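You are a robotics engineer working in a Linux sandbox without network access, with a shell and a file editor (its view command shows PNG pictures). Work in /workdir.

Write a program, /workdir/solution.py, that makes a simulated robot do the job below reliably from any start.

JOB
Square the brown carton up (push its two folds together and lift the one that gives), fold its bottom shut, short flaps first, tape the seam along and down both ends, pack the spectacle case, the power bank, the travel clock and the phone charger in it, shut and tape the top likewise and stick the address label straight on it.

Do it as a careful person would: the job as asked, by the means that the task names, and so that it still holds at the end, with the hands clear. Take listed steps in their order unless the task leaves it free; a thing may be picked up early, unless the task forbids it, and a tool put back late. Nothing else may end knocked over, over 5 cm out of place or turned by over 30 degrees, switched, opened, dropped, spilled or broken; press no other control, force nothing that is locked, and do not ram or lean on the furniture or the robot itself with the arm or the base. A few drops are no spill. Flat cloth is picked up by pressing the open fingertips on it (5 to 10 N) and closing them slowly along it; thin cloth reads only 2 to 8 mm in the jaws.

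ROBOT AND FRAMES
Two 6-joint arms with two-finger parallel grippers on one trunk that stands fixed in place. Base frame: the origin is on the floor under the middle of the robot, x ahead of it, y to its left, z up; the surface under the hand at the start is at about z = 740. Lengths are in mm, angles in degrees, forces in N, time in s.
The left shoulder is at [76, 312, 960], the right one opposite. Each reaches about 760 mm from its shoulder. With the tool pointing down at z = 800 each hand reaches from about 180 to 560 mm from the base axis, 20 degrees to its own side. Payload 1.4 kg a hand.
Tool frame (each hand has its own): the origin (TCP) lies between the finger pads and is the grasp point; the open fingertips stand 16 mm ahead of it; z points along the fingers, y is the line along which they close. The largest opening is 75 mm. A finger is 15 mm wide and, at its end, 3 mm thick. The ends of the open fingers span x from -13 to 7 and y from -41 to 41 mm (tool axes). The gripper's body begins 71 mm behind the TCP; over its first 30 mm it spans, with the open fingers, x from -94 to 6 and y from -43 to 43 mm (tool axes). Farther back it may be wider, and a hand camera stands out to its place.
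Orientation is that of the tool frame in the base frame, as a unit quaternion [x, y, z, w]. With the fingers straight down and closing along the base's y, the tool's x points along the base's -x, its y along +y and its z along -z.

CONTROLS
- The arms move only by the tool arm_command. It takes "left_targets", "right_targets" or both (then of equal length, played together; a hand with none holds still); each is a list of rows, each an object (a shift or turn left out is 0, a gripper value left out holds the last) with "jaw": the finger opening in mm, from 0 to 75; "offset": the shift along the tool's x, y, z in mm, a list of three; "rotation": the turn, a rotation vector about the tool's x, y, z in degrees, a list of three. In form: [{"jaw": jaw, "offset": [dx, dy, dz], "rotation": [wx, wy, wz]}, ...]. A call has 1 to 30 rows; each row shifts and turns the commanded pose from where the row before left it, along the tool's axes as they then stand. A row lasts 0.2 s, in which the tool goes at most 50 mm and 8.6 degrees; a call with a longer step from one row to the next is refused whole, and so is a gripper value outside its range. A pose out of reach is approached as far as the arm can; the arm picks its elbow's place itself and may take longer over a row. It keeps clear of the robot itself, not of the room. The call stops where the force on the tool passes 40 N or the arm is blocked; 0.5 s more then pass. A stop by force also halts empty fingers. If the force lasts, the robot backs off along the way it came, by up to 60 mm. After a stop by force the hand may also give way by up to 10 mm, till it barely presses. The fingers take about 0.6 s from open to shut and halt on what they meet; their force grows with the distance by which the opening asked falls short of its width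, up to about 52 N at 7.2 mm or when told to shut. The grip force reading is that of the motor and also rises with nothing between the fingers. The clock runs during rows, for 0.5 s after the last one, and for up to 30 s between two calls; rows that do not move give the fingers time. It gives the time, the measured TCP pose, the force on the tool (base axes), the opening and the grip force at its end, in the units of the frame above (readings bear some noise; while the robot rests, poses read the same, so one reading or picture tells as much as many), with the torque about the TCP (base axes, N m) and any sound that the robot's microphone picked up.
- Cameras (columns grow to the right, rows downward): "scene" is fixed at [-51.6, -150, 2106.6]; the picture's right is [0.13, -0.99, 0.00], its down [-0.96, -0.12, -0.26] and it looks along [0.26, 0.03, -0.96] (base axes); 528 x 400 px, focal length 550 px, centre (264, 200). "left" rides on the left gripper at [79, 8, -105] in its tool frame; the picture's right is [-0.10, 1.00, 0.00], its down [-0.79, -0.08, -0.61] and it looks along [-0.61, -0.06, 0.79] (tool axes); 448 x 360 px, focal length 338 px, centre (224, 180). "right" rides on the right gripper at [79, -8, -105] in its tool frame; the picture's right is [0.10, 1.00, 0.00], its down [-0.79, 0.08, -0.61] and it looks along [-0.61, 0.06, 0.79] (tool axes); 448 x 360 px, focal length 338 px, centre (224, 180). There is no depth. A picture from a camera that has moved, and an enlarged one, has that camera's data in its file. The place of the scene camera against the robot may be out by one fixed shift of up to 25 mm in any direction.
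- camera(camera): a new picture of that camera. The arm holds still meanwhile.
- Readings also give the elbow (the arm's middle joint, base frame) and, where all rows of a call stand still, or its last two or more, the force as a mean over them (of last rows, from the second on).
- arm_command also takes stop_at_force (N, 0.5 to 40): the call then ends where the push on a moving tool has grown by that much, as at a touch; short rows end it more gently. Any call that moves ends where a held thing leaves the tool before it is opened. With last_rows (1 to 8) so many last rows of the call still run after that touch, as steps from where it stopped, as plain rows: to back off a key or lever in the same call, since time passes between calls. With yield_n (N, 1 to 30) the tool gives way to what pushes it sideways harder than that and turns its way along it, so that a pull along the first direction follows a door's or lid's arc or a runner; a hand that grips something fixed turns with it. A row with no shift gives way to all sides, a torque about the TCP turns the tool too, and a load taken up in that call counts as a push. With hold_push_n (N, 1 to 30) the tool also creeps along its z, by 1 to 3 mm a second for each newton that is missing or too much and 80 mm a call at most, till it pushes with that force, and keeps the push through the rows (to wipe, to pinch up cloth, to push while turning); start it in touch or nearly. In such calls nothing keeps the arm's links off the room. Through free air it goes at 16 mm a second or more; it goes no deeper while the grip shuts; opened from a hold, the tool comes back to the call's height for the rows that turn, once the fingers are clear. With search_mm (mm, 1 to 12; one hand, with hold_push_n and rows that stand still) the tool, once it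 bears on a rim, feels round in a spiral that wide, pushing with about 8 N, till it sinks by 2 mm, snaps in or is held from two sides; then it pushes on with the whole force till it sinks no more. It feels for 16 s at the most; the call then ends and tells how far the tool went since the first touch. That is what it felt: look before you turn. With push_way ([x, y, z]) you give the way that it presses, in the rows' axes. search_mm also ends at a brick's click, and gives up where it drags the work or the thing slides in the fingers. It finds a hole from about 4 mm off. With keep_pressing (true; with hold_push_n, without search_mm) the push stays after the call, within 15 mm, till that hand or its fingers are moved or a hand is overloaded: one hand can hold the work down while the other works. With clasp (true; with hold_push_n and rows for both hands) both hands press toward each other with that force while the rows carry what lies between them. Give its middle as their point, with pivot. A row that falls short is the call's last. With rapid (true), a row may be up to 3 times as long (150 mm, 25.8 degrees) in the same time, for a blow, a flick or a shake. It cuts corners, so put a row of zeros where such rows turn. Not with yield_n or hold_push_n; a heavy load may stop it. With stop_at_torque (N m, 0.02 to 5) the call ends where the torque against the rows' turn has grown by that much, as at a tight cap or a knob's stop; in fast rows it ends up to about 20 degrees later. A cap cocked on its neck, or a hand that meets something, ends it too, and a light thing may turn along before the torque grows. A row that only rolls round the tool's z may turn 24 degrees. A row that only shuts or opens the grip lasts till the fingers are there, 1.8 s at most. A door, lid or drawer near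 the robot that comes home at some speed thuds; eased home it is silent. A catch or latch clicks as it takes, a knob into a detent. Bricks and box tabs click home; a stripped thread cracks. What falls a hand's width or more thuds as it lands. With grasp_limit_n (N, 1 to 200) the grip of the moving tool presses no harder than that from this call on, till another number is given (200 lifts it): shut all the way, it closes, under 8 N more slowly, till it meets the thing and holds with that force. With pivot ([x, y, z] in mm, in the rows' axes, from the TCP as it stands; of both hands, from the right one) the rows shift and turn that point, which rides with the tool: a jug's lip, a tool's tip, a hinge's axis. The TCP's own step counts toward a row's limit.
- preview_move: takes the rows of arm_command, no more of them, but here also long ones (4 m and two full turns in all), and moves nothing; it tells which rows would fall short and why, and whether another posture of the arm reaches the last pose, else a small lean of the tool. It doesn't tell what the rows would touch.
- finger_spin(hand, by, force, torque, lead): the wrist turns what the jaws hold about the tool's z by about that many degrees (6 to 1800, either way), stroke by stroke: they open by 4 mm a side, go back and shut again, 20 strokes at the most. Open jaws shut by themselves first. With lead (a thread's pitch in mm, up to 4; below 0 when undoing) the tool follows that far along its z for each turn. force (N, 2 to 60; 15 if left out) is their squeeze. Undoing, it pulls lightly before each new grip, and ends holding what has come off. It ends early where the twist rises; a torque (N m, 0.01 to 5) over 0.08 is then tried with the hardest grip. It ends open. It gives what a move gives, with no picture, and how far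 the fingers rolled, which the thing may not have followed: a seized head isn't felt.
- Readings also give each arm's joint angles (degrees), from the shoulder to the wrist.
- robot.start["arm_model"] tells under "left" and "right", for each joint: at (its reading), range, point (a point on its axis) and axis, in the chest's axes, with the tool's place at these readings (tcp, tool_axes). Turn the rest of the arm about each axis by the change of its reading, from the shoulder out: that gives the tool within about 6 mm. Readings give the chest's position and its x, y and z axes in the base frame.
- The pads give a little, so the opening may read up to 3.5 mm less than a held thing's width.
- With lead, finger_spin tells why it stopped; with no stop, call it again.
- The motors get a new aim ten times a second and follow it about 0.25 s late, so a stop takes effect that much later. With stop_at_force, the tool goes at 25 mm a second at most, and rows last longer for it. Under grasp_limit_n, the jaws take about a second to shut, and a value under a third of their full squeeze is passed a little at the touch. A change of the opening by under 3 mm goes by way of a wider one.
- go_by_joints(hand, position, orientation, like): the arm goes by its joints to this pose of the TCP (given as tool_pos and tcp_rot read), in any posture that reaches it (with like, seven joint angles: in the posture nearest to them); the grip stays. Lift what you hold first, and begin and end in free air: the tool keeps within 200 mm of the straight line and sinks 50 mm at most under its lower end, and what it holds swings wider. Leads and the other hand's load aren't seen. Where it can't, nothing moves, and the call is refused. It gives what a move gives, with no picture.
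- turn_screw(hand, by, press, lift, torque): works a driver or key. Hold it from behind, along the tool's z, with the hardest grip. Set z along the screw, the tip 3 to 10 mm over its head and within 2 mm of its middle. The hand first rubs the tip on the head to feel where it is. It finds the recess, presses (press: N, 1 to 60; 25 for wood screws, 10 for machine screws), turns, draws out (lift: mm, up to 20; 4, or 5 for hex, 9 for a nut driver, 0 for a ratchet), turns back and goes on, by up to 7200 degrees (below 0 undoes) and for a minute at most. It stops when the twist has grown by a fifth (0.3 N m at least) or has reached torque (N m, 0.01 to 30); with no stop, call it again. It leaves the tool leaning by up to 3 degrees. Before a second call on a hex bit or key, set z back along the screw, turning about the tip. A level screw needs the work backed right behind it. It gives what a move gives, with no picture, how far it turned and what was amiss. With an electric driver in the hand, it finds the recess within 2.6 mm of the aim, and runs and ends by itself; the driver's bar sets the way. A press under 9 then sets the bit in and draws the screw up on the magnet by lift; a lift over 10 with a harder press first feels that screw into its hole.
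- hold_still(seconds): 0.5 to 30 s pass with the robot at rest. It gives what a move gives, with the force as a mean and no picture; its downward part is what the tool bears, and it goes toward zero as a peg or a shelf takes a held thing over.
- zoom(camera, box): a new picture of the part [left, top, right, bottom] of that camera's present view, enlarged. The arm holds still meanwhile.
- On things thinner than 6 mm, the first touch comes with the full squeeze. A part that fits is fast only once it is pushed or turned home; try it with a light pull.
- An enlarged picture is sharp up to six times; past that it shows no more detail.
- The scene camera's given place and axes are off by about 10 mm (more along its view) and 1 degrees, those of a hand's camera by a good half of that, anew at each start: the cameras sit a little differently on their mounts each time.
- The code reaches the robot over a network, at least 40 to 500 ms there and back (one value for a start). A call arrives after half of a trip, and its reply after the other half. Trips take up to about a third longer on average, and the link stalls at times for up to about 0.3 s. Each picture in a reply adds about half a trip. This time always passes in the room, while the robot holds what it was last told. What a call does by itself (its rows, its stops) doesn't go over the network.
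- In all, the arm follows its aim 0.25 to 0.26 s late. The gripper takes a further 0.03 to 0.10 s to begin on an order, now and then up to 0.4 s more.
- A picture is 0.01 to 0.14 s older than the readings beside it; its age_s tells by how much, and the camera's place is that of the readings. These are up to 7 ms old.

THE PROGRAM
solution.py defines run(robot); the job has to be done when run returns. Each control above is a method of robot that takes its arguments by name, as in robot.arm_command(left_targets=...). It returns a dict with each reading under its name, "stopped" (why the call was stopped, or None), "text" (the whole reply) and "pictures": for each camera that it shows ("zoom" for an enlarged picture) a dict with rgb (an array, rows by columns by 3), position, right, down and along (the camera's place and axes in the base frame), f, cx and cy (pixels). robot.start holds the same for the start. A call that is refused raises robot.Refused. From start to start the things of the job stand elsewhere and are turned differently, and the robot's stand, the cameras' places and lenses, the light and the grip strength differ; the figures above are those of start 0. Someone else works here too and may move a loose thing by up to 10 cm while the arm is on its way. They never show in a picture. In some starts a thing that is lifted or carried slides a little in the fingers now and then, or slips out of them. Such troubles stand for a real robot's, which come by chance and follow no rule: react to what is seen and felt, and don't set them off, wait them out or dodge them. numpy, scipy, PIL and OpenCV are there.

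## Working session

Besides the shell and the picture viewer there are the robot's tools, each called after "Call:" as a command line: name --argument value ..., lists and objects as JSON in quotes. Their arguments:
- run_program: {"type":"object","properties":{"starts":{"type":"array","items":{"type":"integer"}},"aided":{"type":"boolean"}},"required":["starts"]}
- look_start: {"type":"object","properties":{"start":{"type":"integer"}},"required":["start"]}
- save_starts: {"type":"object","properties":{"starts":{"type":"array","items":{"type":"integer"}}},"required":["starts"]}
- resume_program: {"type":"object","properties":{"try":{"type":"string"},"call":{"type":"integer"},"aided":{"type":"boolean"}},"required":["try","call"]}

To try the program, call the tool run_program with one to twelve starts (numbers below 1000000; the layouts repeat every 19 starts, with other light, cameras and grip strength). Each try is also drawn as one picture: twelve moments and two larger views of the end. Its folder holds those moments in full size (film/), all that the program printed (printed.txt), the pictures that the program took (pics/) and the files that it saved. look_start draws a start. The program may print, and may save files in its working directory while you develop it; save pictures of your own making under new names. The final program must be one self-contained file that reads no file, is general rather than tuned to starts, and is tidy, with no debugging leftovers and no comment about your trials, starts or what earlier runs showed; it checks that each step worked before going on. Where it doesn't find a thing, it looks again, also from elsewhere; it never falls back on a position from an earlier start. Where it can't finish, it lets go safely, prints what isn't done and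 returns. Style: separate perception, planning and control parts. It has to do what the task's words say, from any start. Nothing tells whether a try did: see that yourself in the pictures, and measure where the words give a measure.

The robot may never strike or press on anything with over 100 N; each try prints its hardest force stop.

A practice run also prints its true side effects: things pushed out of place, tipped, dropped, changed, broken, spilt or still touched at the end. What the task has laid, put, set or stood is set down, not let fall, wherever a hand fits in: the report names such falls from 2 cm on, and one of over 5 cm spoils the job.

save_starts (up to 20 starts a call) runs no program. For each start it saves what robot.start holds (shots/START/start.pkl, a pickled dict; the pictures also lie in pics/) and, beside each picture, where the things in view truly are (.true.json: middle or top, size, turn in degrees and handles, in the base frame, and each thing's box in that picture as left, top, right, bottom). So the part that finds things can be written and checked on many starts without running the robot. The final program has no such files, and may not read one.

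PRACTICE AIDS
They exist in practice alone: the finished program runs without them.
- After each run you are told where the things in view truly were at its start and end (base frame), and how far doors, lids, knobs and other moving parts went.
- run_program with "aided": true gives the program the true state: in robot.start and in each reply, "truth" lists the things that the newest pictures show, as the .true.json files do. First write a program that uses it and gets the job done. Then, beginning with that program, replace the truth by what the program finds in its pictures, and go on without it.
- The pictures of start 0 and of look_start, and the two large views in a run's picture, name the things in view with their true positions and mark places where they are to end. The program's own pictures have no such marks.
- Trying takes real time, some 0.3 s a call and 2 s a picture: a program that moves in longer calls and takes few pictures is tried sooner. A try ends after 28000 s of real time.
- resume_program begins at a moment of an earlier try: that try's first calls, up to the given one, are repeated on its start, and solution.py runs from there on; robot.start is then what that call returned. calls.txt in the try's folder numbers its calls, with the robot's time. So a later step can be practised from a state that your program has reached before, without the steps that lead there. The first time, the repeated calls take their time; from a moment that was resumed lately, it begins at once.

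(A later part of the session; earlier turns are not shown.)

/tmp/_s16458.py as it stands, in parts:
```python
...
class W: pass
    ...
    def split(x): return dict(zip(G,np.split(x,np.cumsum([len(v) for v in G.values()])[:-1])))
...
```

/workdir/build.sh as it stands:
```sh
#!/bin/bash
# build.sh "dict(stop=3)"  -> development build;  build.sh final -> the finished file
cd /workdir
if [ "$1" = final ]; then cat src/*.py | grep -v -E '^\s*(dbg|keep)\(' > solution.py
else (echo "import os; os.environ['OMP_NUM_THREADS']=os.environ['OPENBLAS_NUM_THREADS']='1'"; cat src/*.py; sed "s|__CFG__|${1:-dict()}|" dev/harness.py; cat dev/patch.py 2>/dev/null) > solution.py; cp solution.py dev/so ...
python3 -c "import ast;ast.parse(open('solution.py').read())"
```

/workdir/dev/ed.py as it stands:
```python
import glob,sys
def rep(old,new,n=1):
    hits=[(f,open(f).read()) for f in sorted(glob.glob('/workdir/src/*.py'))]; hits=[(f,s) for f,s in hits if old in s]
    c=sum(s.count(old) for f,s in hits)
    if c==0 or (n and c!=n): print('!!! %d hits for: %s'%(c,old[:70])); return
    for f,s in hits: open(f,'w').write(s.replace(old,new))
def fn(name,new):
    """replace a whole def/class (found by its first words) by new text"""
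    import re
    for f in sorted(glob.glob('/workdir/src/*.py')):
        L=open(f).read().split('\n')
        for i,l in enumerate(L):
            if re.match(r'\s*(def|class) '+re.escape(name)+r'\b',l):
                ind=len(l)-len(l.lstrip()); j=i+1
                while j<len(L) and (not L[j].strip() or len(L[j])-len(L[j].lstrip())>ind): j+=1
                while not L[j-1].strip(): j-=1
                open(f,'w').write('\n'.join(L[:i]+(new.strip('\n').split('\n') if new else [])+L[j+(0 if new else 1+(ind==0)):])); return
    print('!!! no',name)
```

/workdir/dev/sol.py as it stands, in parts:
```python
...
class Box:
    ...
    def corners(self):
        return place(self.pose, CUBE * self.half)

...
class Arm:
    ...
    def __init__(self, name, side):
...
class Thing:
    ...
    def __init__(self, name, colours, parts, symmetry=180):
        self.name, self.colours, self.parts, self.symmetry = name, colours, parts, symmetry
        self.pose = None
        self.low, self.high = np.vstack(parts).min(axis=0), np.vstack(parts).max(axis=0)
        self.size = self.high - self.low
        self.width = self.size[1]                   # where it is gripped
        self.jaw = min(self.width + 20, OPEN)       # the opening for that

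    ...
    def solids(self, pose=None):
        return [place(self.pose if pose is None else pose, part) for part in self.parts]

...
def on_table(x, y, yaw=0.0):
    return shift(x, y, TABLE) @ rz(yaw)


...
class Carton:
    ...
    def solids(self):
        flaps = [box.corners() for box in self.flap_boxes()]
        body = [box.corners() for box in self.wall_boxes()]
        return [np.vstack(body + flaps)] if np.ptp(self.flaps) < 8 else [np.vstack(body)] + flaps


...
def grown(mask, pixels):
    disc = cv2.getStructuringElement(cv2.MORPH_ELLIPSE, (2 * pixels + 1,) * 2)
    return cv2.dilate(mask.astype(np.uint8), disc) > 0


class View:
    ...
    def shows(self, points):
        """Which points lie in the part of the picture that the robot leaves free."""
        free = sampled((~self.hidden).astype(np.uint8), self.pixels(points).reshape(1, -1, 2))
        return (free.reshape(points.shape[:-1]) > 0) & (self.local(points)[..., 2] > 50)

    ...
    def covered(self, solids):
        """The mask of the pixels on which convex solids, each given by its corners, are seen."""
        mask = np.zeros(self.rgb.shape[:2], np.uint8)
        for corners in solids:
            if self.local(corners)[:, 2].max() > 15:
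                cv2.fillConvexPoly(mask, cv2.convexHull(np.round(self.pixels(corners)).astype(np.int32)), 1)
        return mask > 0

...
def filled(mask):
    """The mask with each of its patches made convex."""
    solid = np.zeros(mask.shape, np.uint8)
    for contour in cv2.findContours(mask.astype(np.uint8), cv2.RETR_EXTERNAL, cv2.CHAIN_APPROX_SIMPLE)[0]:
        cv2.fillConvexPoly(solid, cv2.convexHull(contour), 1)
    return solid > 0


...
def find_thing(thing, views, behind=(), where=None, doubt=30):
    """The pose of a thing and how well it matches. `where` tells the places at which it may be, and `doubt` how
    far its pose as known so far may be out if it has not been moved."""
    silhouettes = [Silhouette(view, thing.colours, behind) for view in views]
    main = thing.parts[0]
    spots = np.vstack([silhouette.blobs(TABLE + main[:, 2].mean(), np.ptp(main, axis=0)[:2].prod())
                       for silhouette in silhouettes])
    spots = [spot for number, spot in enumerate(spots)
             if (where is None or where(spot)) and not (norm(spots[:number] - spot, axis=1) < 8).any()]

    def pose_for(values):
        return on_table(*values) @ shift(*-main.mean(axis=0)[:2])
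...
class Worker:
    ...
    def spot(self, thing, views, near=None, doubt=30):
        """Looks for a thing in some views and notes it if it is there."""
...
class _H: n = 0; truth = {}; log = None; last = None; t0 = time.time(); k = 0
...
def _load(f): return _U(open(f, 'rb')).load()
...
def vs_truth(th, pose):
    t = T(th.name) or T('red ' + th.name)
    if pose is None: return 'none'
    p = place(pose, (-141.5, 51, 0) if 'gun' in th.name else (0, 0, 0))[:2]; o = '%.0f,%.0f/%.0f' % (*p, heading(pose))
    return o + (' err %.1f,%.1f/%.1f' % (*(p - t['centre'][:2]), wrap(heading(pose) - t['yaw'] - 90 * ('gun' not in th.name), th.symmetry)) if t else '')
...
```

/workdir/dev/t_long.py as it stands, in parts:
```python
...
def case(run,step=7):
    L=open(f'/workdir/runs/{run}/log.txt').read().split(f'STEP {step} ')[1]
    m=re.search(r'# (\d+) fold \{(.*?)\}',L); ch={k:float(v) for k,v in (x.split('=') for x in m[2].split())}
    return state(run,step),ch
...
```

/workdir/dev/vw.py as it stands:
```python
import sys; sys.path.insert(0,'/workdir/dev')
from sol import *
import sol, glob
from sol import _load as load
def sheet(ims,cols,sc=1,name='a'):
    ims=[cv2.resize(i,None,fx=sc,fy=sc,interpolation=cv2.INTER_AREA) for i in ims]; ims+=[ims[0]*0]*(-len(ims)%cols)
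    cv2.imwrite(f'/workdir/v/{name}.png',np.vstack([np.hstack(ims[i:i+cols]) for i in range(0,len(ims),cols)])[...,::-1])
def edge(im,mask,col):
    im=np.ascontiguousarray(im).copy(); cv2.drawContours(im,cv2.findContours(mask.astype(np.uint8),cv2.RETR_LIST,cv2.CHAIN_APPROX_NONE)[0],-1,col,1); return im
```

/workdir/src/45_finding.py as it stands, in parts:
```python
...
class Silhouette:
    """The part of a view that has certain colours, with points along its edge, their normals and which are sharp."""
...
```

```bash
cd /workdir && dev/py <<'EOF'
ims=[]
for d,n in (('runs/107_start51',81),('runs/107_start50',78)):
    job=sol._load(d+'/state_2.pkl')[0]; (views,_),t=sol._load(f'{d}/k_{n:04d}_survey.pkl'); l=t['address label']
    pose=sol.on_table(*l['centre'][:2],l['yaw']+90); th=job.feeder
    for v in views:
        if v.shows(th.solids(pose)[0]).mean()>0.1:
            s=Silhouette(v,th.colours,[job.leaflet.corners()]); im=v.rgb.copy()
            im[s.mask & grown(~s.mask,1)]=(0,255,0); im[s.hidden & grown(~s.hidden,1)]=(255,0,255)
            c=v.covered(th.solids(pose)); im[c & grown(~c,1)]=(255,255,0); ims.append(im)
cols=3
while len(ims)%cols: ims.append(ims[0]*0)
cv2.imwrite('v/a.png',np.vstack([np.hstack(ims[i:i+cols]) for i in range(0,len(ims),cols)])[...,::-1])
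EOF
sed -n '/^def colour_kinds/,/^def /p' src/45_finding.py; grep -n "TINGED =" -A2 src/*.py; sed -n '/^def filled/,/^def /p;/^def patches_with/,/^def /p' src/45_finding.py
```

```text
def colour_kinds(tint):
    """For each pixel, the number of its colour; black comes after the others.

    Card and table are told apart mainly by a redness that the warmth of light and shade leaves as it is.
    """
    red, blue, bright = np.moveaxis(tint, -1, 0)
    nearest = np.argmin([(red - a) ** 2 + (blue - b) ** 2 for a, b in COLOURS.values()], axis=0)
    brownish = nearest < 2
    redness = blurred(brownish * (red + 0.38 * blue), 1.6) / (blurred(brownish, 1.6) + 1e-3)
    warmth = red - blue + 0.12 * np.minimum(bright, 0)
    nearest = np.where(brownish, (redness + 0.15 * warmth > 0.04) | (warmth > 0.2), nearest)
    black = (np.abs(tint[..., :2] - COLOURS['white']).max(axis=-1) < 0.17) & (bright < -0.62)
    return np.where(black, len(COLOURS), nearest).astype(np.uint8)


def sampled(image, pixels):
src/45_finding.py:5:TINGED = {'blue': ('white',), 'red': ('wine',), 'wine': ('red',)}    # what glare or deep shade turns a colour into
src/45_finding.py-6-
src/45_finding.py-7-
def patches_with(mask, seeds):
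    """Those patches of a mask that hold some of the seed pixels."""
    count, labels = cv2.connectedComponents(mask.astype(np.uint8))
    return mask & (np.bincount(labels[seeds], minlength=count) > 12)[labels]


def filled(mask):
def filled(mask):
    """The mask with each of its patches made convex."""
    solid = np.zeros(mask.shape, np.uint8)
    for contour in cv2.findContours(mask.astype(np.uint8), cv2.RETR_EXTERNAL, cv2.CHAIN_APPROX_SIMPLE)[0]:
        cv2.fillConvexPoly(solid, cv2.convexHull(contour), 1)
    return solid > 0


class Silhouette:
    """The part of a view that has certain colours, with points along its edge, their normals and which are sharp."""

    COARSE = 4

    def __init__(self, view, colours, behind=()):
        self.view = view
        self.hidden = view.hidden | grown(view.covered(behind), 4)
        mask = view.coloured(colours) & ~self.hidden
        if colours[0] in TINGED:
            mask = patches_with(mask | view.coloured(TINGED[colours[0]]) & ~self.hidden, mask)
        mask = ~grown(~grown(~grown(~mask, 1), 3), 2)
        self.mask = mask if 'card' in colours else filled(mask)
        votes = (2.0 * self.mask - 1) * ~self.hidden
        self.votes = cv2.resize(votes, None, fx=1 / self.COARSE, fy=1 / self.COARSE, interpolation=cv2.INTER_AREA)
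        self.points, self.normals, self.sharp = self._edge(grown(mask, 2) & ~grown(self.hidden, 4))

    def _edge(self, usable):
        usable[:4] = usable[-4:] = usable[:, :4] = usable[:, -4:] = False
        rows, columns = np.nonzero(self.mask & grown(~self.mask, 1) & usable)
        rows, columns = rows[(rows + columns // 2) % 2 == 0], columns[(rows + columns // 2) % 2 == 0]
        slopes = np.gradient(blurred(self.mask, 2.5))
        normals = -unit(np.column_stack([slopes[1][rows, columns], slopes[0][rows, columns]]))
        points, sharp = np.column_stack([columns, rows]).astype(float), np.zeros(len(rows), bool)
        if len(points):
            steps = np.arange(-3.5, 4, 0.5)
            across = sampled(self.view.rgb.astype(np.float32), points[:, None] + steps[:, None] * normals[:, None])
            change = norm(across[:, 2:] - across[:, :-2], axis=2) ** 4 + 1e-6
            points += normals * (change @ steps[1:-1] / change.sum(axis=1))[:, None]
            sharp = np.abs(np.log((across[:, :4].mean(axis=1) + 4) / (across[:, -4:].mean(axis=1) + 4))).max(axis=1) > 0.09
        return points, normals, sharp

    def blobs(self, height, area):
        """Where, at a height, the patches lie that are not much smaller or larger than an area."""
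        _, _, stats, centres = cv2.connectedComponentsWithStats(self.mask.astype(np.uint8))
        places = self.view.at_height(centres[1:], height)
        sizes = stats[1:, cv2.CC_STAT_AREA] * (self.view.local(places)[:, 2] / self.view.focal) ** 2
        return places[(sizes > 0.25 * area) & (sizes < 2.5 * area), :2]

    def overlap(self, solids):
        """The area of the solids' picture that has the colours, less that which has not."""
        canvas = np.zeros(self.votes.shape, np.uint8)
        for corners in solids:
            pixels = (self.view.pixels(corners) + 0.5) / self.COARSE - 0.5
            cv2.fillConvexPoly(canvas, cv2.convexHull(np.round(16 * pixels).astype(np.int32)), 1, shift=4)
        return self.votes[canvas > 0].sum()

    def offsets(self, solids):
        """How far each edge point lies outside the solids' outline in mm, and whether it faces the same way."""
        offsets, alike = np.full(len(self.points), np.inf), np.zeros(len(self.points), bool)
        for corners in solids:
            pixels = self.view.pixels(corners)
            hull = pixels[cv2.convexHull(pixels.astype(np.float32), returnPoints=False)[:, 0]]
            normals = unit((np.roll(hull, -1, axis=0) - hull) @ [[0, -1], [1, 0]])
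            outside = self.points @ normals.T - (hull * normals).sum(axis=1)
            own = outside.max(axis=1)
            alike = np.where(own < offsets, (normals[outside.argmax(axis=1)] * self.normals).sum(axis=1) > 0.8, alike)
            offsets = np.minimum(offsets, own)
        return offsets * norm(self.view.local(solids[0].mean(axis=0))) / self.view.focal, alike

    def support(self, solids):
        """Counts of the pixels on the solids' outline: those near an edge of the silhouette, and all in view."""
        inside = self.view.covered(solids)
        outline = inside & grown(~inside, 1) & ~grown(self.hidden, 6)
        return (outline & grown(self.mask, 4) & grown(~self.mask, 4)).sum(), outline.sum()

    def tally(self, solids, mask=None):
        """Counts of pixels: coloured and all within the solids' picture, then the same in a band round it."""
        inside = self.view.covered(solids)
        band = grown(inside, 9) & ~grown(inside, 2)
        return [(part & ~self.hidden & kind).sum() for part in (inside, band)
                for kind in (self.mask if mask is None else mask, True)]


def outline_quality(silhouettes, solids):
```

View /workdir/v/a.png

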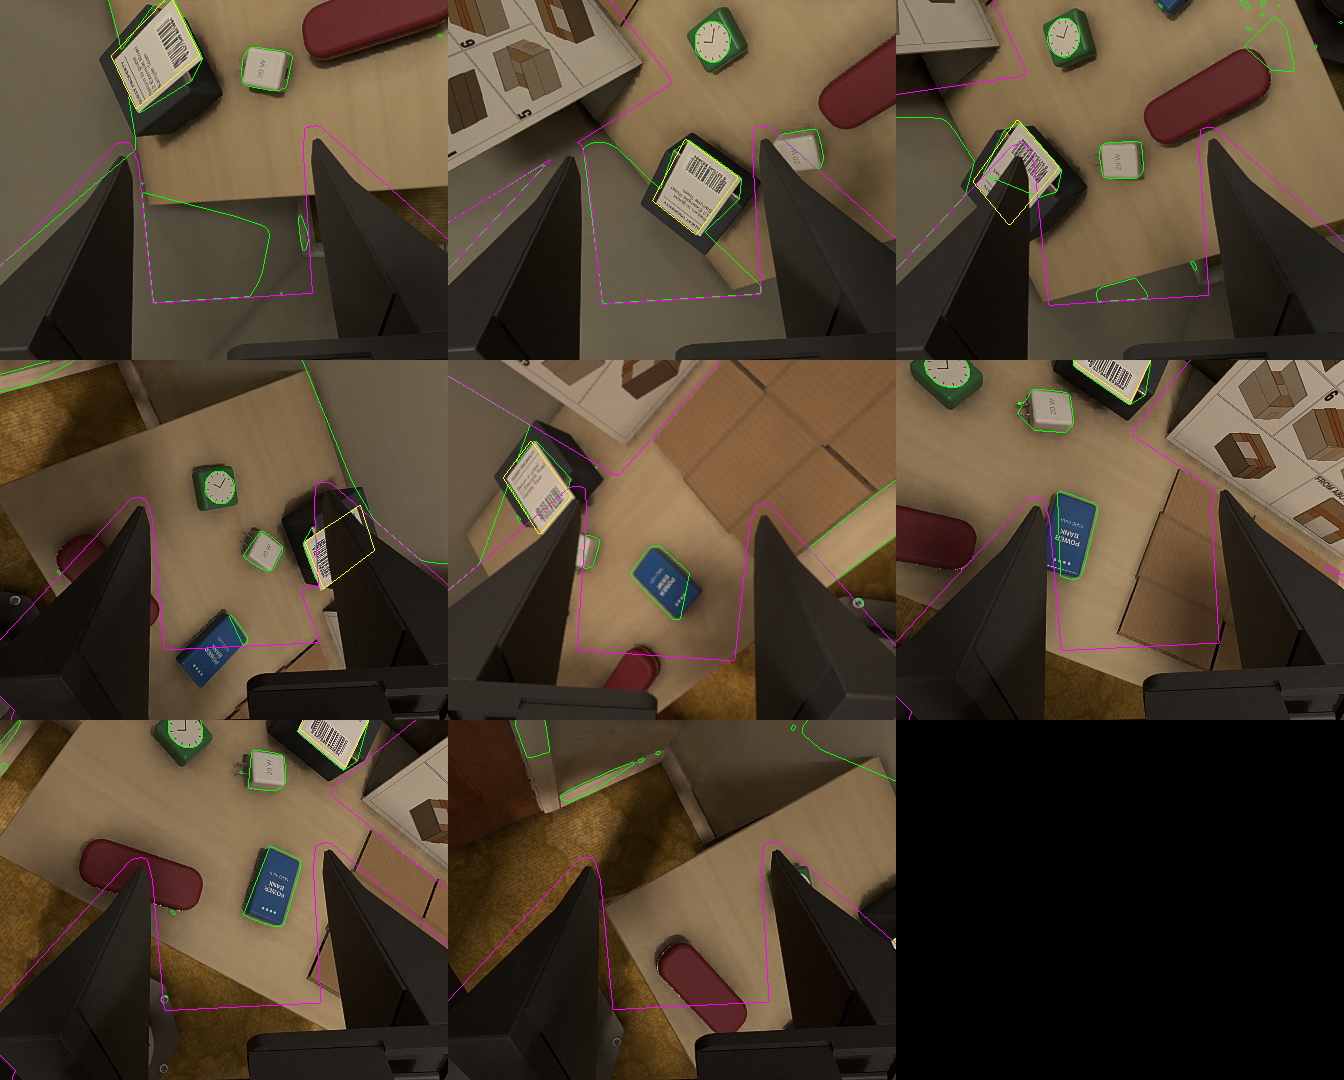

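```bash
cd /workdir && cat /tmp/d1.txt; cat > /tmp/t3.py <<'EOF'
import glob,re
convex=sol.filled
def holes(mask):
    solid=np.zeros(mask.shape,np.uint8)
    cv2.drawContours(solid,cv2.findContours(mask.astype(np.uint8), cv2.RETR_EXTERNAL, cv2.CHAIN_APPROX_SIMPLE)[0],-1,1,-1)
    return solid>0
which=sys.argv[1]
for d in sorted(glob.glob('runs/107_*')+glob.glob('runs/106_*[23][12]')+glob.glob('runs/105_start3')):
    o=[]
    for n in re.findall(r'# (\d+) spot '+which,open(d+'/log.txt').read())[:2 if which=='address' else 3]:
        n=int(n); r=[]
        for f in (convex,holes):
            sol.filled=f
            job=sol._load(d+'/state_2.pkl')[0]; th=job.feeder if which=='address' else job.items[3]
            if os.path.exists(f'{d}/k_{n:04d}_survey.pkl'):
                (views,_),t=sol._load(f'{d}/k_{n:04d}_survey.pkl'); th.pose=None; job.items[3].pose=None
                sol._H.truth=t; out=[]; sol.dbg=lambda *a,**k: out.append('%.1f %s'%(a[2],a[3].split('err')[-1])); sol.keep=lambda *a:0
                job.spot(th,views); r+=out
            else:
                (th,views,behind,pose),t=sol._load(f'{d}/k_{n:04d}_spot.pkl'); sol._H.truth=t
                p,q=sol.find_thing(th,views,behind,lambda s: np.linalg.norm(s-th.pose[:2,3])<130); r.append('%.1f %s'%(q,sol.vs_truth(th,p).split('err')[-1]))
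        o.append(re.sub(r'\.\d(?=[,/]|$| >)','',' > '.join(r)).replace('  ',' '))
    print(d[-2:],' | '.join(o),flush=True)
EOF
dev/py address < /tmp/t3.py
```

```text
t3 0.7 -5,2/-0 > 0.9 -5,2/0 | 0.0 none > 0.0 9,-782/68
22 0.7 -10,-4/-0 > 0.9 -11,-0/4 | 0.8 -5,-0/0 > 1.1 -5,-0/0
31 0.7 -8,-3/1 > 0.9 -8,-3/0
35 0.8 -2,-0/0 > 1.0 -2,-1/0 | 0.7 -3,-1/0 > 1.1 -3,-1/0
36 0.8 -6,1/0 > 0.9 -6,1/-0 | 0.8 -4,2/-0 > 1.1 -4,2/-0
38 0.8 -7,2/-0 > 0.9 -7,1/0 | 0.8 -7,0/-0 > 1.1 -7,0/-0
39 0.6 6,2/-0 > 0.9 6,-2/-0 | 0.7 3,-2/0 > 1.1 3,-2/-0
42 0.6 -7,2/0 > 0.9 -7,1/0 | 0.8 -4,1/0 > 1.1 -4,2/0
43 0.7 -8,0/0 > 0.9 -8,0/0 | 0.8 -5,0/0 > 1.1 -5,0/0
44 0.8 -2,-2/-0 > 0.9 -2,-2/0 | 0.6 -3,-1/0 > 1.1 -2,-1/0
45 0.7 -3,1/-0 > 0.9 -3,1/-0 | 0.8 -3,0/-0 > 1.1 -3,0/-0
47 0.8 -1,1/-0 > 1.0 -1,1/-0 | 0.0 none > 0.0 none
49 0.7 -0,-0/-0 > 0.9 -0,-0/-0 | 0.7 -0,0/0 > 1.1 -0,0/0
50 0.6 -13,-14/-16 > 0.9 -6,-3/-1 | 0.7 -22,-9/89 > 0.9 -3,-1/0
51 0.6 -18,-8/-89 > 0.9 -2,4/0
```

```bash
cd /workdir && dev/py phone < /tmp/t3.py; cat /tmp/d1.txt; grep "spot address" runs/105_start3/log.txt | cut -c1-90
```

```text
t3 0.8 -10,-3/4 > 0.8 -10,-2/4 | 0.5 -6,-3/-1 > 0.3 -10,-6/-0 | 0.4 -12,-8/0 > 0.4 -12,-8/0
22 0.8 -11,-5/4 > 0.8 -12,-4/5 | 0.7 -4,-6/-1 > 0.4 -10,-9/-1 | 0.3 -13,-14/0 > 0.3 -13,-14/0
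31 0.8 -2,-9/6 > 0.8 -1,-12/7 | 1.0 -0,-6/0 > 1.0 -0,-6/1 | 1.0 -0,-11/0 > 1.0 -0,-10/0
35 0.9 -11,-5/2 > 0.9 -11,-4/3 | 1.2 -12,-6/-0 > 1.2 -12,-6/-0 | 1.1 -11,-5/-1 > 1.1 -11,-6/-1
36 0.8 -8,-5/-0 > 0.9 -8,-6/-0 | 0.8 -7,-6/0 > 0.9 -7,-6/0 | 1.2 -5,-6/0 > 1.1 -5,-4/0
38 0.9 -17,3/0 > 0.9 -17,3/-0 | 1.1 -15,4/1 > 1.0 -15,4/2 | 0.9 -15,4/2 > 0.8 -15,4/2
39 0.8 8,-8/-1 > 0.8 13,-9/88 | 1.0 12,-12/-0 > 1.0 12,-12/-0 | 0.7 15,-21/-3 > 0.3 14,-21/-0
42 0.9 -18,0/-2 > 0.9 -18,0/-1 | 1.1 -18,2/0 > 1.1 -18,2/-0 | 0.9 -14,-0/1 > 0.8 -14,-1/0
43 0.8 -8,-6/0 > 0.8 -7,-8/-0 | 1.1 -7,-8/-0 > 1.1 -7,-8/-0 | 1.0 -7,-8/-0 > 1.0 -7,-8/-0
44 0.8 -9,-2/0 > 0.8 -12,-2/0 | 0.9 -12,0/-89 > 0.9 -13,0/-89 | 0.9 -10,-2/0 > 0.9 -10,-1/-0
45 0.8 -0,6/0 > 0.9 0,9/0 | 1.2 0,9/-0 > 1.1 0,9/-0 | 1.1 0,9/-1 > 1.0 0,9/-0
47 0.9 -0,-4/0 > 0.9 -0,-4/-0 | 1.1 1,-5/-0 > 1.1 0,-4/0 | 0.9 4,-11/0 > 0.9 1,-4/0
49 0.9 -8,1/0 > 0.9 -9,1/-0 | 1.2 -9,-0/0 > 1.2 -9,-0/0 | 1.1 -8,-0/-0 > 1.0 -8,-0/0
50 0.7 3,-17/-3 > 0.7 -0,-8/-0 | 0.9 -3,-10/0 > 0.9 -3,-10/0 | 1.1 -2,-11/0 > 1.1 -2,-10/0
51 0.9 -11,8/1 > 0.9 -10,7/1
# 74 spot address label 0.7 717,-754/48 err 34.2,-795.2/53.3
# 787 spot address label 0.0 none
# 790 spot address label 0.0 none
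# 793 spot address label 0.0 none
# 802 spot address label 0.0 none
# 805 spot address label 0.0 none
# 808 spot address label 0.0 none
# 811 spot address label 0.0 none
# 835 spot address label 0.8 677,42/-3 err -5.8,0.7/1.6
# 845 spot address label 0.0 none
```

```bash
cd /workdir && python3 - <<'EOF'
import sys; sys.path.insert(0,'dev')
from ed import *
fn('filled','''def filled(mask, convex=True):
    """The mask with each of its patches made convex, or else just freed of holes."""
    solid = np.zeros(mask.shape, np.uint8)
    for contour in cv2.findContours(mask.astype(np.uint8), cv2.RETR_EXTERNAL, cv2.CHAIN_APPROX_SIMPLE)[0]:
        cv2.fillPoly(solid, [cv2.convexHull(contour) if convex else contour], 1)
    return solid > 0
''')
rep("def __init__(self, view, colours, behind=()):","def __init__(self, view, colours, behind=(), convex=True):")
rep("else filled(mask)\n","else filled(mask, convex)\n")
rep("Silhouette(view, thing.colours, behind) for","Silhouette(view, thing.colours, behind, convex=not thing.SET_IN) for")
EOF
./build.sh "dict()"; ps aux | grep dryrun | head -3; cat /tmp/d1.txt; (timeout 500 python3 dev/dryrun.py 9 15 7  > /tmp/d1.txt 2>&1 &) ; timeout 500 python3 dev/dryrun.py 13 12 3 > /tmp/d2.txt 2>&1; sleep 5; cat /tmp/d1.txt /tmp/d2.txt
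```

```text
agent    20659  0.0  0.0   7696  3212 ?        S    04:24   0:00 timeout 560 python3 dev/dryrun.py 9 15 7 13 12
agent    20769  0.0  0.0   4320  2608 ?        S    04:25   0:00 grep dryrun
== 9 flat 340,-145/0 st 405,-122 feeder 510,120/0 cpu 192 7r-lim-1
    6:fold {x=-37.3 left_lean=-10.6 right_lean=-10.6 left_tilt=7.7 right_tilt=7.8} 9.0  pen5.1
    7:fold {y=12.9 left_tilt=41.5 left_lean=-18.6 first_tilt=60.7 last_tilt=40.6 first_lean=11.3 last_lean=11.3} 15.4 r2J4=85 r4*J4=86 pen0.6
    10:tumble {middle=-25.5 skew=11.1 short_by=7.1 x=-3.0 z=-7.5 turning_x=-1.4 yaw=5.4} 4.5  pen0.1
    15:fold {x=-24.2 left_lean=-1.3 right_lean=-1.3 left_tilt=8.1 right_tilt=8.0} 7.1  pen6.5
    16:fold {y=11.4 left_tilt=42.7 left_lean=-18.8 first_tilt=34.6 last_tilt=42.6 first_lean=9.7 last_lean=11.2} 32.0 r2s31:leaflet=0 pen0.0
    18:label 1 {pitch=25.3 skew=12.1 roll=-0.0 y=-6.8} 4.3 l7J6=-114 pen0.0
== 13 flat 465,-214/0 st 415,-122 feeder 608,130/19 cpu 144 7r-lim-1
    3:gun shift {tilt=-2.9 roll=-3.8 last_roll=-0.3 x=-66.7 y=-41.4 turned=7.9} 5.5 r6J6=113 pen0.0
    6:fold {x=-36.2 left_lean=-11.2 right_lean=-11.2 left_tilt=8.4 right_tilt=6.7} 9.2  pen5.5
    7:fold {y=14.8 left_tilt=42.6 left_lean=-18.2 first_tilt=64.3 last_tilt=43.0 first_lean=11.2 last_lean=11.8} 24.3 r2J4=85 r4*J4=86 pen3.0
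    11:packing spectacle case {yaw=4.8} 38.0 r0J6=117
    14:shift plan phone charger [6.2 6. ]
    15:fold {x=-24.1 left_lean=-1.4 right_lean=-1.4 left_tilt=8.4 right_tilt=7.9} 7.2  pen6.6
    18:label -1 {pitch=25.7 skew=-12.5 roll=4.6 y=-0.1} 4.2  pen0.8
    18:label 1 {pitch=26.4 skew=22.4 roll=-1.6 y=-4.0} 64.8  pen48.8
```

```bash
cd /workdir && pkill -f dryrun; cat /tmp/d1.txt /tmp/d2.txt | grep -c FAIL; df -h /workdir | tail -1; du -sh runs states
```

```text
0
/dev/vda        252G   12G   70G  15% /
8.1G	runs
2.0G	states
```

Call:
run_program --starts '[59,60,65,67,71,72,75,66,69,70,57,64]' --aided true

```text
start 59: the program ran to its end; ended at 1802 s after 699 calls; force stops 0; side effects: none; picture: runs/108_start59/film.png
truly, at the start (base frame, mm): brown carton middle [340.0, -145.0, 742.0], turned -90.0 degrees; spectacle case middle [317.0, 196.0, 757.0], turned -174.0 degrees; brown carton inside top [295.0, -145.0, 818.0], turned -90.0 degrees; power bank middle [221.0, 102.0, 751.0], turned -84.0 degrees; travel clock middle [412.0, 9.0, 753.0], turned -96.0 degrees; phone charger middle [345.0, 87.0, 754.0], turned 76.0 degrees; address label middle [510.0, 120.0, 815.0], turned -90.0 degrees; brown carton left bottom flap middle [255.0, -110.0, 748.0], turned to 0.0 degrees (shut 90.0, open 0.0); brown carton left wall middle [340.0, -110.0, 748.0], turned to 2.0 degrees (shut 90.0, open 0.0); brown carton front bottom flap middle [251.0, -145.0, 742.0], turned to 0.0 degrees (shut 90.0, open 0.0); brown carton left top flap middle [425.0, -110.0, 748.0], turned to 0.0 degrees (shut 90.0, open 0.0); brown carton back bottom flap middle [251.0, -295.0, 751.0], turned to 0.0 degrees (shut 90.0, open 0.0); brown carton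 back wall middle [340.0, -295.0, 751.0], turned to 178.0 degrees (shut 90.0, open 0.0); brown carton front top flap middle [429.0, -145.0, 742.0], turned to 0.0 degrees (shut 90.0, open 0.0); brown carton back top flap middle [429.0, -295.0, 751.0], turned to 0.0 degrees (shut 90.0, open 0.0); carton leaflet middle [569.0, -210.0, 883.0], turned -90.0 degrees
truly, at the end (base frame, mm): brown carton middle [481.0, -124.0, 792.0], turned -89.0 degrees; address label middle [372.0, -112.0, 845.0], turned -179.0 degrees; brown carton right top flap middle [404.0, -199.0, 839.0], turned to 89.9 degrees (shut 90.0, open 0.0); brown carton right wall middle [405.0, -237.0, 792.0], turned to 89.8 degrees (shut 90.0, open 0.0); brown carton back top flap middle [365.0, -126.0, 843.0], turned to 90.2 degrees (shut 90.0, open 0.0); red tape gun middle [383.0, -539.0, 769.0], turned 5.0 degrees; brown carton back wall middle [327.0, -126.0, 792.0], turned to 90.2 degrees (shut 90.0, open 0.0); brown carton front top flap middle [442.0, -125.0, 843.0], turned to 90.1 degrees (shut 90.0, open 0.0); carton leaflet middle [569.0, -210.0, 883.0], turned -90.0 degrees; brown carton left top flap middle [403.0, -51.0, 839.0], turned to 89.9 degrees (shut 90.0, open 0.0); label feeder middle [536.0, 120.0, 777.0], turned -90.0 degrees
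truly, parts that move: brown carton left bottom flap turns from 90 (shut) to 0 (open) degrees: 0 at the start, 0 to 154.7 on the way, 89.7 at the end; brown carton left wall turns from 90 (shut) to 0 (open) degrees: 2 at the start, 2 to 135 on the way, 89.8 at the end; brown carton front bottom flap turns from 90 (shut) to 0 (open) degrees: 0 at the start, 0 to 90.6 on the way, 90 at the end; brown carton left top flap turns from 90 (shut) to 0 (open) degrees: 0 at the start, 0 to 138.6 on the way, 89.9 at the end; brown carton back bottom flap turns from 90 (shut) to 0 (open) degrees: 0 at the start, 0 to 90.6 on the way, 90 at the end; brown carton back wall turns from 90 (shut) to 0 (open) degrees: 178 at the start, 45 to 178 on the way, 90.2 at the end; brown carton front top flap turns from 90 (shut) to 0 (open) degrees: 0 at the start, -3.4 to 90.3 on the way, 90.1 at the end; brown carton back top flap turns from 90 (shut) to 0 (open) degrees: 0 at the start, -0.3 to 90.3 on the way, 90.2 at the end
1@51 2@80 3@131 4@149 5@179 6@192 7@225 8@244 9@312 10@324 11@337 12@386 13@433 14@480 15@527 16@559 17@579 18@635 19@650 20@670 21@692 22@697 23@699 real 2311 cpu 196

start 60: the program ran to its end; ended at 2090 s after 828 calls; force stops 0; side effects: none; picture: runs/108_start60/film.png
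truly, at the start (base frame, mm): spectacle case middle [427.0, 91.0, 757.0], turned -119.0 degrees; brown carton inside top [440.0, -264.0, 818.0], turned -89.0 degrees; power bank middle [577.0, 191.0, 751.0], turned 172.0 degrees; travel clock middle [466.0, -63.0, 753.0], turned 156.0 degrees; phone charger middle [557.0, 1.0, 754.0], turned -57.0 degrees; address label middle [683.0, 41.0, 815.0], turned -95.0 degrees; brown carton front bottom flap middle [396.0, -265.0, 742.0], turned to 0.0 degrees (shut 90.0, open 0.0); brown carton left bottom flap middle [399.0, -229.0, 748.0], turned to 0.0 degrees (shut 90.0, open 0.0); brown carton back bottom flap middle [398.0, -415.0, 751.0], turned to 0.0 degrees (shut 90.0, open 0.0); brown carton left wall middle [484.0, -228.0, 748.0], turned to 2.0 degrees (shut 90.0, open 0.0); brown carton back wall middle [487.0, -413.0, 751.0], turned to 178.0 degrees (shut 90.0, open 0.0); brown carton left top flap middle [569.0, -227.0, 748.0], turned to 0.0 degrees (shut 90.0, open 0.0); brown carton front top flap middle [574.0, -262.0, 742.0], turned to 0.0 degrees (shut 90.0, open 0.0); brown carton back top flap middle [576.0, -412.0, 751.0], turned to 0.0 degrees (shut 90.0, open 0.0); carton leaflet middle [705.0, -270.0, 883.0], turned -92.0 degrees; red tape gun middle [523.0, -642.0, 769.0], turned 28.0 degrees
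truly, at the end (base frame, mm): brown carton middle [498.0, -123.0, 792.0], turned -89.0 degrees; address label middle [393.0, -117.0, 845.0], turned -177.0 degrees; brown carton right top flap middle [422.0, -199.0, 839.0], turned to 90.0 degrees (shut 90.0, open 0.0); brown carton right wall middle [423.0, -238.0, 792.0], turned to 89.6 degrees (shut 90.0, open 0.0); brown carton back top flap middle [382.0, -127.0, 843.0], turned to 90.3 degrees (shut 90.0, open 0.0); brown carton back wall middle [344.0, -128.0, 792.0], turned to 90.4 degrees (shut 90.0, open 0.0); brown carton front top flap middle [459.0, -124.0, 843.0], turned to 90.2 degrees (shut 90.0, open 0.0); brown carton left top flap middle [419.0, -52.0, 839.0], turned to 90.0 degrees (shut 90.0, open 0.0); red tape gun middle [527.0, -641.0, 769.0], turned 29.0 degrees
truly, parts that move: brown carton front bottom flap turns from 90 (shut) to 0 (open) degrees: 0 at the start, -0.1 to 90.6 on the way, 90 at the end; brown carton left bottom flap turns from 90 (shut) to 0 (open) degrees: 0 at the start, 0 to 155.8 on the way, 89.7 at the end; brown carton back bottom flap turns from 90 (shut) to 0 (open) degrees: 0 at the start, 0 to 90.5 on the way, 90 at the end; brown carton left wall turns from 90 (shut) to 0 (open) degrees: 2 at the start, 2 to 135 on the way, 89.6 at the end; brown carton back wall turns from 90 (shut) to 0 (open) degrees: 178 at the start, 45 to 178 on the way, 90.4 at the end; brown carton left top flap turns from 90 (shut) to 0 (open) degrees: 0 at the start, 0 to 138.7 on the way, 90 at the end; brown carton front top flap turns from 90 (shut) to 0 (open) degrees: 0 at the start, -3.2 to 90.3 on the way, 90.2 at the end; brown carton back top flap turns from 90 (shut) to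 0 (open) degrees: 0 at the start, -0.2 to 90.3 on the way, 90.3 at the end
1@51 2@81 3@156 4@173 5@204 6@217 7@249 8@269 9@339 10@359 11@373 12@443 13@489 14@540 15@584 16@615 17@634 <684 the tape did not run on> 18@764 19@779 20@797 21@821 22@826 23@828 real 2557 cpu 212

start 65: the program ran to its end; ended at 417 s after 285 calls; force stops 0; side effects: none; picture: runs/108_start65/film.png
truly, at the start (base frame, mm): spectacle case middle [257.0, 113.0, 757.0], turned -76.0 degrees; brown carton inside top [295.0, -145.0, 818.0], turned -90.0 degrees; power bank middle [233.0, 20.0, 751.0], turned 99.0 degrees; travel clock middle [477.0, 247.0, 753.0], turned -108.0 degrees; phone charger middle [394.0, 265.0, 754.0], turned -91.0 degrees; address label middle [510.0, 120.0, 815.0], turned -90.0 degrees; brown carton left wall middle [340.0, -110.0, 748.0], turned to 2.0 degrees (shut 90.0, open 0.0); brown carton left bottom flap middle [255.0, -110.0, 748.0], turned to 0.0 degrees (shut 90.0, open 0.0); brown carton front bottom flap middle [251.0, -145.0, 742.0], turned to 0.0 degrees (shut 90.0, open 0.0); brown carton left top flap middle [425.0, -110.0, 748.0], turned to 0.0 degrees (shut 90.0, open 0.0); brown carton front top flap middle [429.0, -145.0, 742.0], turned to 0.0 degrees (shut 90.0, open 0.0); brown carton back wall middle [340.0, -295.0, 751.0], turned to 178.0 degrees (shut 90.0, open 0.0); brown carton back bottom flap middle [251.0, -295.0, 751.0], turned to 0.0 degrees (shut 90.0, open 0.0); carton leaflet middle [569.0, -210.0, 883.0], turned -90.0 degrees; brown carton back top flap middle [429.0, -295.0, 751.0], turned to 0.0 degrees (shut 90.0, open 0.0); brown carton right wall middle [340.0, -330.0, 744.0],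 turned to 2.0 degrees (shut 90.0, open 0.0)
truly, at the end (base frame, mm): brown carton middle [322.0, -118.0, 866.0], turned -96.0 degrees; spectacle case middle [329.0, 163.0, 757.0], turned -92.0 degrees; brown carton inside top [398.0, -126.0, 911.0], turned -96.0 degrees; power bank middle [278.0, 278.0, 751.0], turned 89.0 degrees; phone charger middle [394.0, 265.0, 754.0], turned -91.0 degrees; address label middle [510.0, 120.0, 815.0], turned -90.0 degrees; brown carton right bottom flap middle [386.0, -235.0, 951.0], turned to 0.0 degrees (shut 90.0, open 0.0); brown carton front bottom flap middle [322.0, -118.0, 955.0], turned to 0.1 degrees (shut 90.0, open 0.0); brown carton right wall middle [387.0, -235.0, 866.0], turned to 91.9 degrees (shut 90.0, open 0.0); brown carton left bottom flap middle [410.0, -12.0, 951.0], turned to -0.0 degrees (shut 90.0, open 0.0); brown carton back bottom flap middle [475.0, -129.0, 955.0], turned to 0.0 degrees (shut 90.0, open 0.0); brown carton right top flap middle [387.0, -235.0, 782.0], turned to 0.0 degrees (shut 90.0, open 0.0); brown carton left wall middle [410.0, -12.0, 866.0], turned to 91.9 degrees (shut 90.0, open 0.0); brown carton back wall middle [475.0, -129.0, 866.0], turned to 88.1 degrees (shut 90.0, open 0.0); brown carton front top flap middle [322.0, -118.0, 778.0], turned to 0.4 degrees (shut 90.0, open 0.0); carton leaflet middle [569.0, -210.0, 883.0], turned -90.0 degrees
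truly, parts that move: brown carton left wall turns from 90 (shut) to 0 (open) degrees: 2 at the start, 2 to 135 on the way, 91.9 at the end; brown carton left bottom flap turns from 90 (shut) to 0 (open) degrees: 0 at the start, 0 to 0 on the way, -0 at the end; brown carton front bottom flap turns from 90 (shut) to 0 (open) degrees: 0 at the start, 0 to 0.1 on the way, 0.1 at the end; brown carton left top flap turns from 90 (shut) to 0 (open) degrees: 0 at the start, 0 to 0 on the way, -0 at the end; brown carton front top flap turns from 90 (shut) to 0 (open) degrees: 0 at the start, 0 to 0.4 on the way, 0.4 at the end; brown carton back wall turns from 90 (shut) to 0 (open) degrees: 178 at the start, 45 to 178 on the way, 88.1 at the end; brown carton back bottom flap turns from 90 (shut) to 0 (open) degrees: 0 at the start, 0 to 0 on the way, 0 at the end; brown carton back top flap turns from 90 (shut) to 0 (open) degrees: 0 at the start, 0 to 0.9 on the way, 0.9 at the end
1@50 2@79 3@115 4@131 <143 the carton is not as it should be> 5@200 <220 the carton is not as it should be> <233 the carton is not as it should be> <246 the carton is not as it should be> <259 the carton is not as it should be> <272 the carton is not as it should be> <285 the carton is not as it should be> FAIL 5 standing it up 285 Setback('the carton is not as it should be')
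real 564 cpu 50

start 67: the program ran to its end; ended at 1686 s after 735 calls; force stops 0; side effects: none; picture: runs/108_start67/film.png
truly, at the start (base frame, mm): spectacle case middle [283.0, 146.0, 757.0], turned 116.0 degrees; brown carton inside top [255.0, -232.0, 818.0], turned -88.0 degrees; power bank middle [271.0, -17.0, 751.0], turned -13.0 degrees; travel clock middle [429.0, -52.0, 753.0], turned -176.0 degrees; phone charger middle [440.0, 164.0, 754.0], turned -82.0 degrees; address label middle [521.0, 60.0, 815.0], turned -94.0 degrees; brown carton left wall middle [298.0, -195.0, 748.0], turned to 2.0 degrees (shut 90.0, open 0.0); brown carton back wall middle [306.0, -380.0, 751.0], turned to 178.0 degrees (shut 90.0, open 0.0); brown carton front bottom flap middle [211.0, -234.0, 742.0], turned to 0.0 degrees (shut 90.0, open 0.0); brown carton left bottom flap middle [213.0, -199.0, 748.0], turned to 0.0 degrees (shut 90.0, open 0.0); brown carton back bottom flap middle [217.0, -384.0, 751.0], turned to 0.0 degrees (shut 90.0, open 0.0); brown carton front top flap middle [388.0, -227.0, 742.0], turned to 0.0 degrees (shut 90.0, open 0.0); brown carton left top flap middle [383.0, -192.0, 748.0], turned to 0.0 degrees (shut 90.0, open 0.0); brown carton back top flap middle [394.0, -377.0, 751.0], turned to 0.0 degrees (shut 90.0, open 0.0); brown carton right bottom flap middle [222.0, -419.0, 744.0], turned to -0.0 degrees (shut 90.0, open 0.0); carton leaflet middle [564.0, -310.0, 883.0], turned -91.0 degrees
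truly, at the end (base frame, mm): brown carton middle [476.0, -124.0, 792.0], turned -88.0 degrees; address label middle [371.0, -128.0, 845.0], turned -178.0 degrees; brown carton right top flap middle [402.0, -199.0, 839.0], turned to 89.9 degrees (shut 90.0, open 0.0); brown carton right wall middle [402.0, -237.0, 792.0], turned to 90.4 degrees (shut 90.0, open 0.0); brown carton back top flap middle [361.0, -126.0, 843.0], turned to 90.3 degrees (shut 90.0, open 0.0); carton leaflet middle [567.0, -343.0, 883.0], turned -89.0 degrees; brown carton back wall middle [323.0, -127.0, 792.0], turned to 89.6 degrees (shut 90.0, open 0.0); brown carton front top flap middle [438.0, -125.0, 843.0], turned to 90.1 degrees (shut 90.0, open 0.0); brown carton left top flap middle [397.0, -52.0, 839.0], turned to 89.9 degrees (shut 90.0, open 0.0); red tape gun middle [446.0, -671.0, 769.0], turned -9.0 degrees; brown carton left wall middle [396.0, -14.0, 792.0], turned to 90.4 degrees (shut 90.0, open 0.0)
truly, parts that move: brown carton left wall turns from 90 (shut) to 0 (open) degrees: 2 at the start, 2 to 135 on the way, 90.4 at the end; brown carton back wall turns from 90 (shut) to 0 (open) degrees: 178 at the start, 45 to 178 on the way, 89.6 at the end; brown carton front bottom flap turns from 90 (shut) to 0 (open) degrees: 0 at the start, 0 to 90.6 on the way, 90 at the end; brown carton left bottom flap turns from 90 (shut) to 0 (open) degrees: 0 at the start, 0 to 155.4 on the way, 89.7 at the end; brown carton back bottom flap turns from 90 (shut) to 0 (open) degrees: 0 at the start, 0 to 90.5 on the way, 90 at the end; brown carton front top flap turns from 90 (shut) to 0 (open) degrees: 0 at the start, -1.1 to 90.3 on the way, 90.1 at the end; brown carton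 left top flap turns from 90 (shut) to 0 (open) degrees: 0 at the start, 0 to 138.6 on the way, 89.9 at the end; brown carton back top flap turns from 90 (shut) to 0 (open) degrees: 0 at the start, -3.9 to 90.3 on the way, 90.3 at the end
1@54 2@83 3@143 4@165 5@194 6@207 7@226 <247 a flap did not go down> 8@289 9@347 10@359 11@372 12@416 13@461 14@508 15@551 16@582 17@603 18@665 19@680 20@701 21@728 22@733 23@735 real 2298 cpu 256

start 71: the program ran to its end; ended at 1843 s after 731 calls; force stops 0; side effects: none; picture: runs/108_start71/film.png
truly, at the start (base frame, mm): brown carton middle [305.0, -81.0, 742.0], turned -86.0 degrees; spectacle case middle [244.0, 323.0, 757.0], turned -154.0 degrees; brown carton inside top [260.0, -84.0, 818.0], turned -86.0 degrees; power bank middle [243.0, 127.0, 751.0], turned 67.0 degrees; travel clock middle [343.0, 134.0, 753.0], turned -175.0 degrees; phone charger middle [366.0, 260.0, 754.0], turned 108.0 degrees; address label middle [472.0, 150.0, 815.0], turned -80.0 degrees; brown carton left wall middle [303.0, -46.0, 748.0], turned to 2.0 degrees (shut 90.0, open 0.0); brown carton left bottom flap middle [218.0, -51.0, 748.0], turned to 0.0 degrees (shut 90.0, open 0.0); brown carton front bottom flap middle [216.0, -87.0, 742.0], turned to 0.0 degrees (shut 90.0, open 0.0); brown carton left top flap middle [387.0, -40.0, 748.0], turned to 0.0 degrees (shut 90.0, open 0.0); label feeder middle [498.0, 154.0, 777.0], turned -80.0 degrees; brown carton front top flap middle [393.0, -75.0, 742.0], turned to 0.0 degrees (shut 90.0, open 0.0); brown carton back wall middle [314.0, -230.0, 751.0], turned to 178.0 degrees (shut 90.0, open 0.0); brown carton back bottom flap middle [226.0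, -236.0, 751.0], turned to 0.0 degrees (shut 90.0, open 0.0); brown carton back top flap middle [403.0, -225.0, 751.0], turned to 0.0 degrees (shut 90.0, open 0.0)
truly, at the end (base frame, mm): brown carton middle [469.0, -120.0, 792.0], turned -89.0 degrees; address label middle [358.0, -118.0, 845.0], turned 180.0 degrees; brown carton right top flap middle [394.0, -196.0, 839.0], turned to 90.0 degrees (shut 90.0, open 0.0); brown carton right wall middle [395.0, -234.0, 792.0], turned to 89.8 degrees (shut 90.0, open 0.0); red tape gun middle [410.0, -476.0, 769.0], turned 5.0 degrees; brown carton back top flap middle [353.0, -123.0, 843.0], turned to 90.3 degrees (shut 90.0, open 0.0); brown carton back wall middle [315.0, -124.0, 792.0], turned to 90.2 degrees (shut 90.0, open 0.0); brown carton front top flap middle [430.0, -121.0, 843.0], turned to 90.2 degrees (shut 90.0, open 0.0); brown carton left top flap middle [390.0, -48.0, 839.0], turned to 90.0 degrees (shut 90.0, open 0.0); carton leaflet middle [563.0, -166.0, 883.0], turned -87.0 degrees; label feeder middle [497.0, 154.0, 777.0], turned -80.0 degrees
truly, parts that move: brown carton left wall turns from 90 (shut) to 0 (open) degrees: 2 at the start, 2 to 135.1 on the way, 89.8 at the end; brown carton left bottom flap turns from 90 (shut) to 0 (open) degrees: 0 at the start, 0 to 153.7 on the way, 89.7 at the end; brown carton front bottom flap turns from 90 (shut) to 0 (open) degrees: 0 at the start, 0 to 90.5 on the way, 90 at the end; brown carton left top flap turns from 90 (shut) to 0 (open) degrees: 0 at the start, 0 to 138.6 on the way, 90 at the end; brown carton front top flap turns from 90 (shut) to 0 (open) degrees: 0 at the start, -1.6 to 90.3 on the way, 90.2 at the end; brown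 carton back wall turns from 90 (shut) to 0 (open) degrees: 178 at the start, 45 to 178 on the way, 90.2 at the end; brown carton back bottom flap turns from 90 (shut) to 0 (open) degrees: 0 at the start, 0 to 90.5 on the way, 90 at the end; brown carton back top flap turns from 90 (shut) to 0 (open) degrees: 0 at the start, -10.7 to 90.3 on the way, 90.3 at the end
1@98 2@127 3@160 4@178 5@207 6@232 7@250 8@268 9@339 10@352 11@365 12@412 13@462 14@506 15@550 16@580 17@600 18@661 19@677 20@698 21@724 22@729 23@731 real 2374 cpu 251

start 72: the program ran to its end; ended at 1723 s after 705 calls; force stops 1, the hardest at 40 N; side effects: none; picture: runs/108_start72/film.png
truly, at the start (base frame, mm): brown carton middle [340.0, -245.0, 742.0], turned -90.0 degrees; spectacle case middle [285.0, 133.0, 757.0], turned -29.0 degrees; brown carton inside top [295.0, -245.0, 818.0], turned -90.0 degrees; power bank middle [253.0, -72.0, 751.0], turned -87.0 degrees; travel clock middle [400.0, -81.0, 753.0], turned 34.0 degrees; phone charger middle [400.0, 153.0, 754.0], turned 34.0 degrees; address label middle [510.0, 20.0, 815.0], turned -90.0 degrees; brown carton left wall middle [340.0, -210.0, 748.0], turned to 2.0 degrees (shut 90.0, open 0.0); brown carton left bottom flap middle [255.0, -210.0, 748.0], turned to 0.0 degrees (shut 90.0, open 0.0); brown carton front bottom flap middle [251.0, -245.0, 742.0], turned to 0.0 degrees (shut 90.0, open 0.0); brown carton left top flap middle [425.0, -210.0, 748.0], turned to 0.0 degrees (shut 90.0, open 0.0); brown carton back wall middle [340.0, -395.0, 751.0], turned to 178.0 degrees (shut 90.0, open 0.0); brown carton back bottom flap middle [251.0, -395.0, 751.0], turned to 0.0 degrees (shut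 90.0, open 0.0); brown carton front top flap middle [429.0, -245.0, 742.0], turned to 0.0 degrees (shut 90.0, open 0.0); carton leaflet middle [568.0, -310.0, 883.0], turned -90.0 degrees; label feeder middle [536.0, 20.0, 777.0], turned -90.0 degrees
truly, at the end (base frame, mm): brown carton middle [466.0, -141.0, 792.0], turned -88.0 degrees; address label middle [365.0, -136.0, 845.0], turned -177.0 degrees; brown carton right top flap middle [392.0, -216.0, 837.0], turned to 92.9 degrees (shut 90.0, open 0.0); brown carton right wall middle [393.0, -255.0, 792.0], turned to 90.3 degrees (shut 90.0, open 0.0); brown carton back top flap middle [351.0, -143.0, 843.0], turned to 90.3 degrees (shut 90.0, open 0.0); brown carton back wall middle [313.0, -144.0, 792.0], turned to 89.7 degrees (shut 90.0, open 0.0); brown carton front top flap middle [428.0, -142.0, 843.0], turned to 90.3 degrees (shut 90.0, open 0.0); carton leaflet middle [568.0, -310.0, 883.0], turned -90.0 degrees; brown carton left top flap middle [387.0, -69.0, 839.0], turned to 90.0 degrees (shut 90.0, open 0.0); red tape gun middle [381.0, -636.0, 769.0], turned 6.0 degrees; brown carton left wall middle [386.0, -31.0, 792.0], turned to 90.3 degrees (shut 90.0, open 0.0)
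truly, parts that move: brown carton left wall turns from 90 (shut) to 0 (open) degrees: 2 at the start, 2 to 135.1 on the way, 90.3 at the end; brown carton left bottom flap turns from 90 (shut) to 0 (open) degrees: 0 at the start, 0 to 157.2 on the way, 89.7 at the end; brown carton front bottom flap turns from 90 (shut) to 0 (open) degrees: 0 at the start, -0.1 to 90.6 on the way, 90 at the end; brown carton left top flap turns from 90 (shut) to 0 (open) degrees: 0 at the start, 0 to 138.5 on the way, 90 at the end; brown carton back wall turns from 90 (shut) to 0 (open) degrees: 178 at the start, 45 to 178 on the way, 89.7 at the end; brown carton back bottom flap turns from 90 (shut) to 0 (open) degrees: 0 at the start, 0 to 90.6 on the way, 90 at the end; brown carton front top flap turns from 90 (shut) to 0 (open) degrees: 0 at the start, -1.5 to 90.5 on the way, 90.3 at the end; brown carton back top flap turns from 90 (shut) to 0 (open) degrees: 0 at the start, -0.6 to 90.5 on the way, 90.3 at the end
1@49 2@78 3@117 4@135 5@164 6@177 7@209 8@228 9@301 10@314 11@328 12@376 13@441 14@485 15@528 16@558 17@578 18@638 19@652 20@671 21@698 22@703 23@705 real 2228 cpu 175

start 75: the program ran to its end; ended at 1617 s after 703 calls; force stops 0; side effects: none; picture: runs/108_start75/film.png
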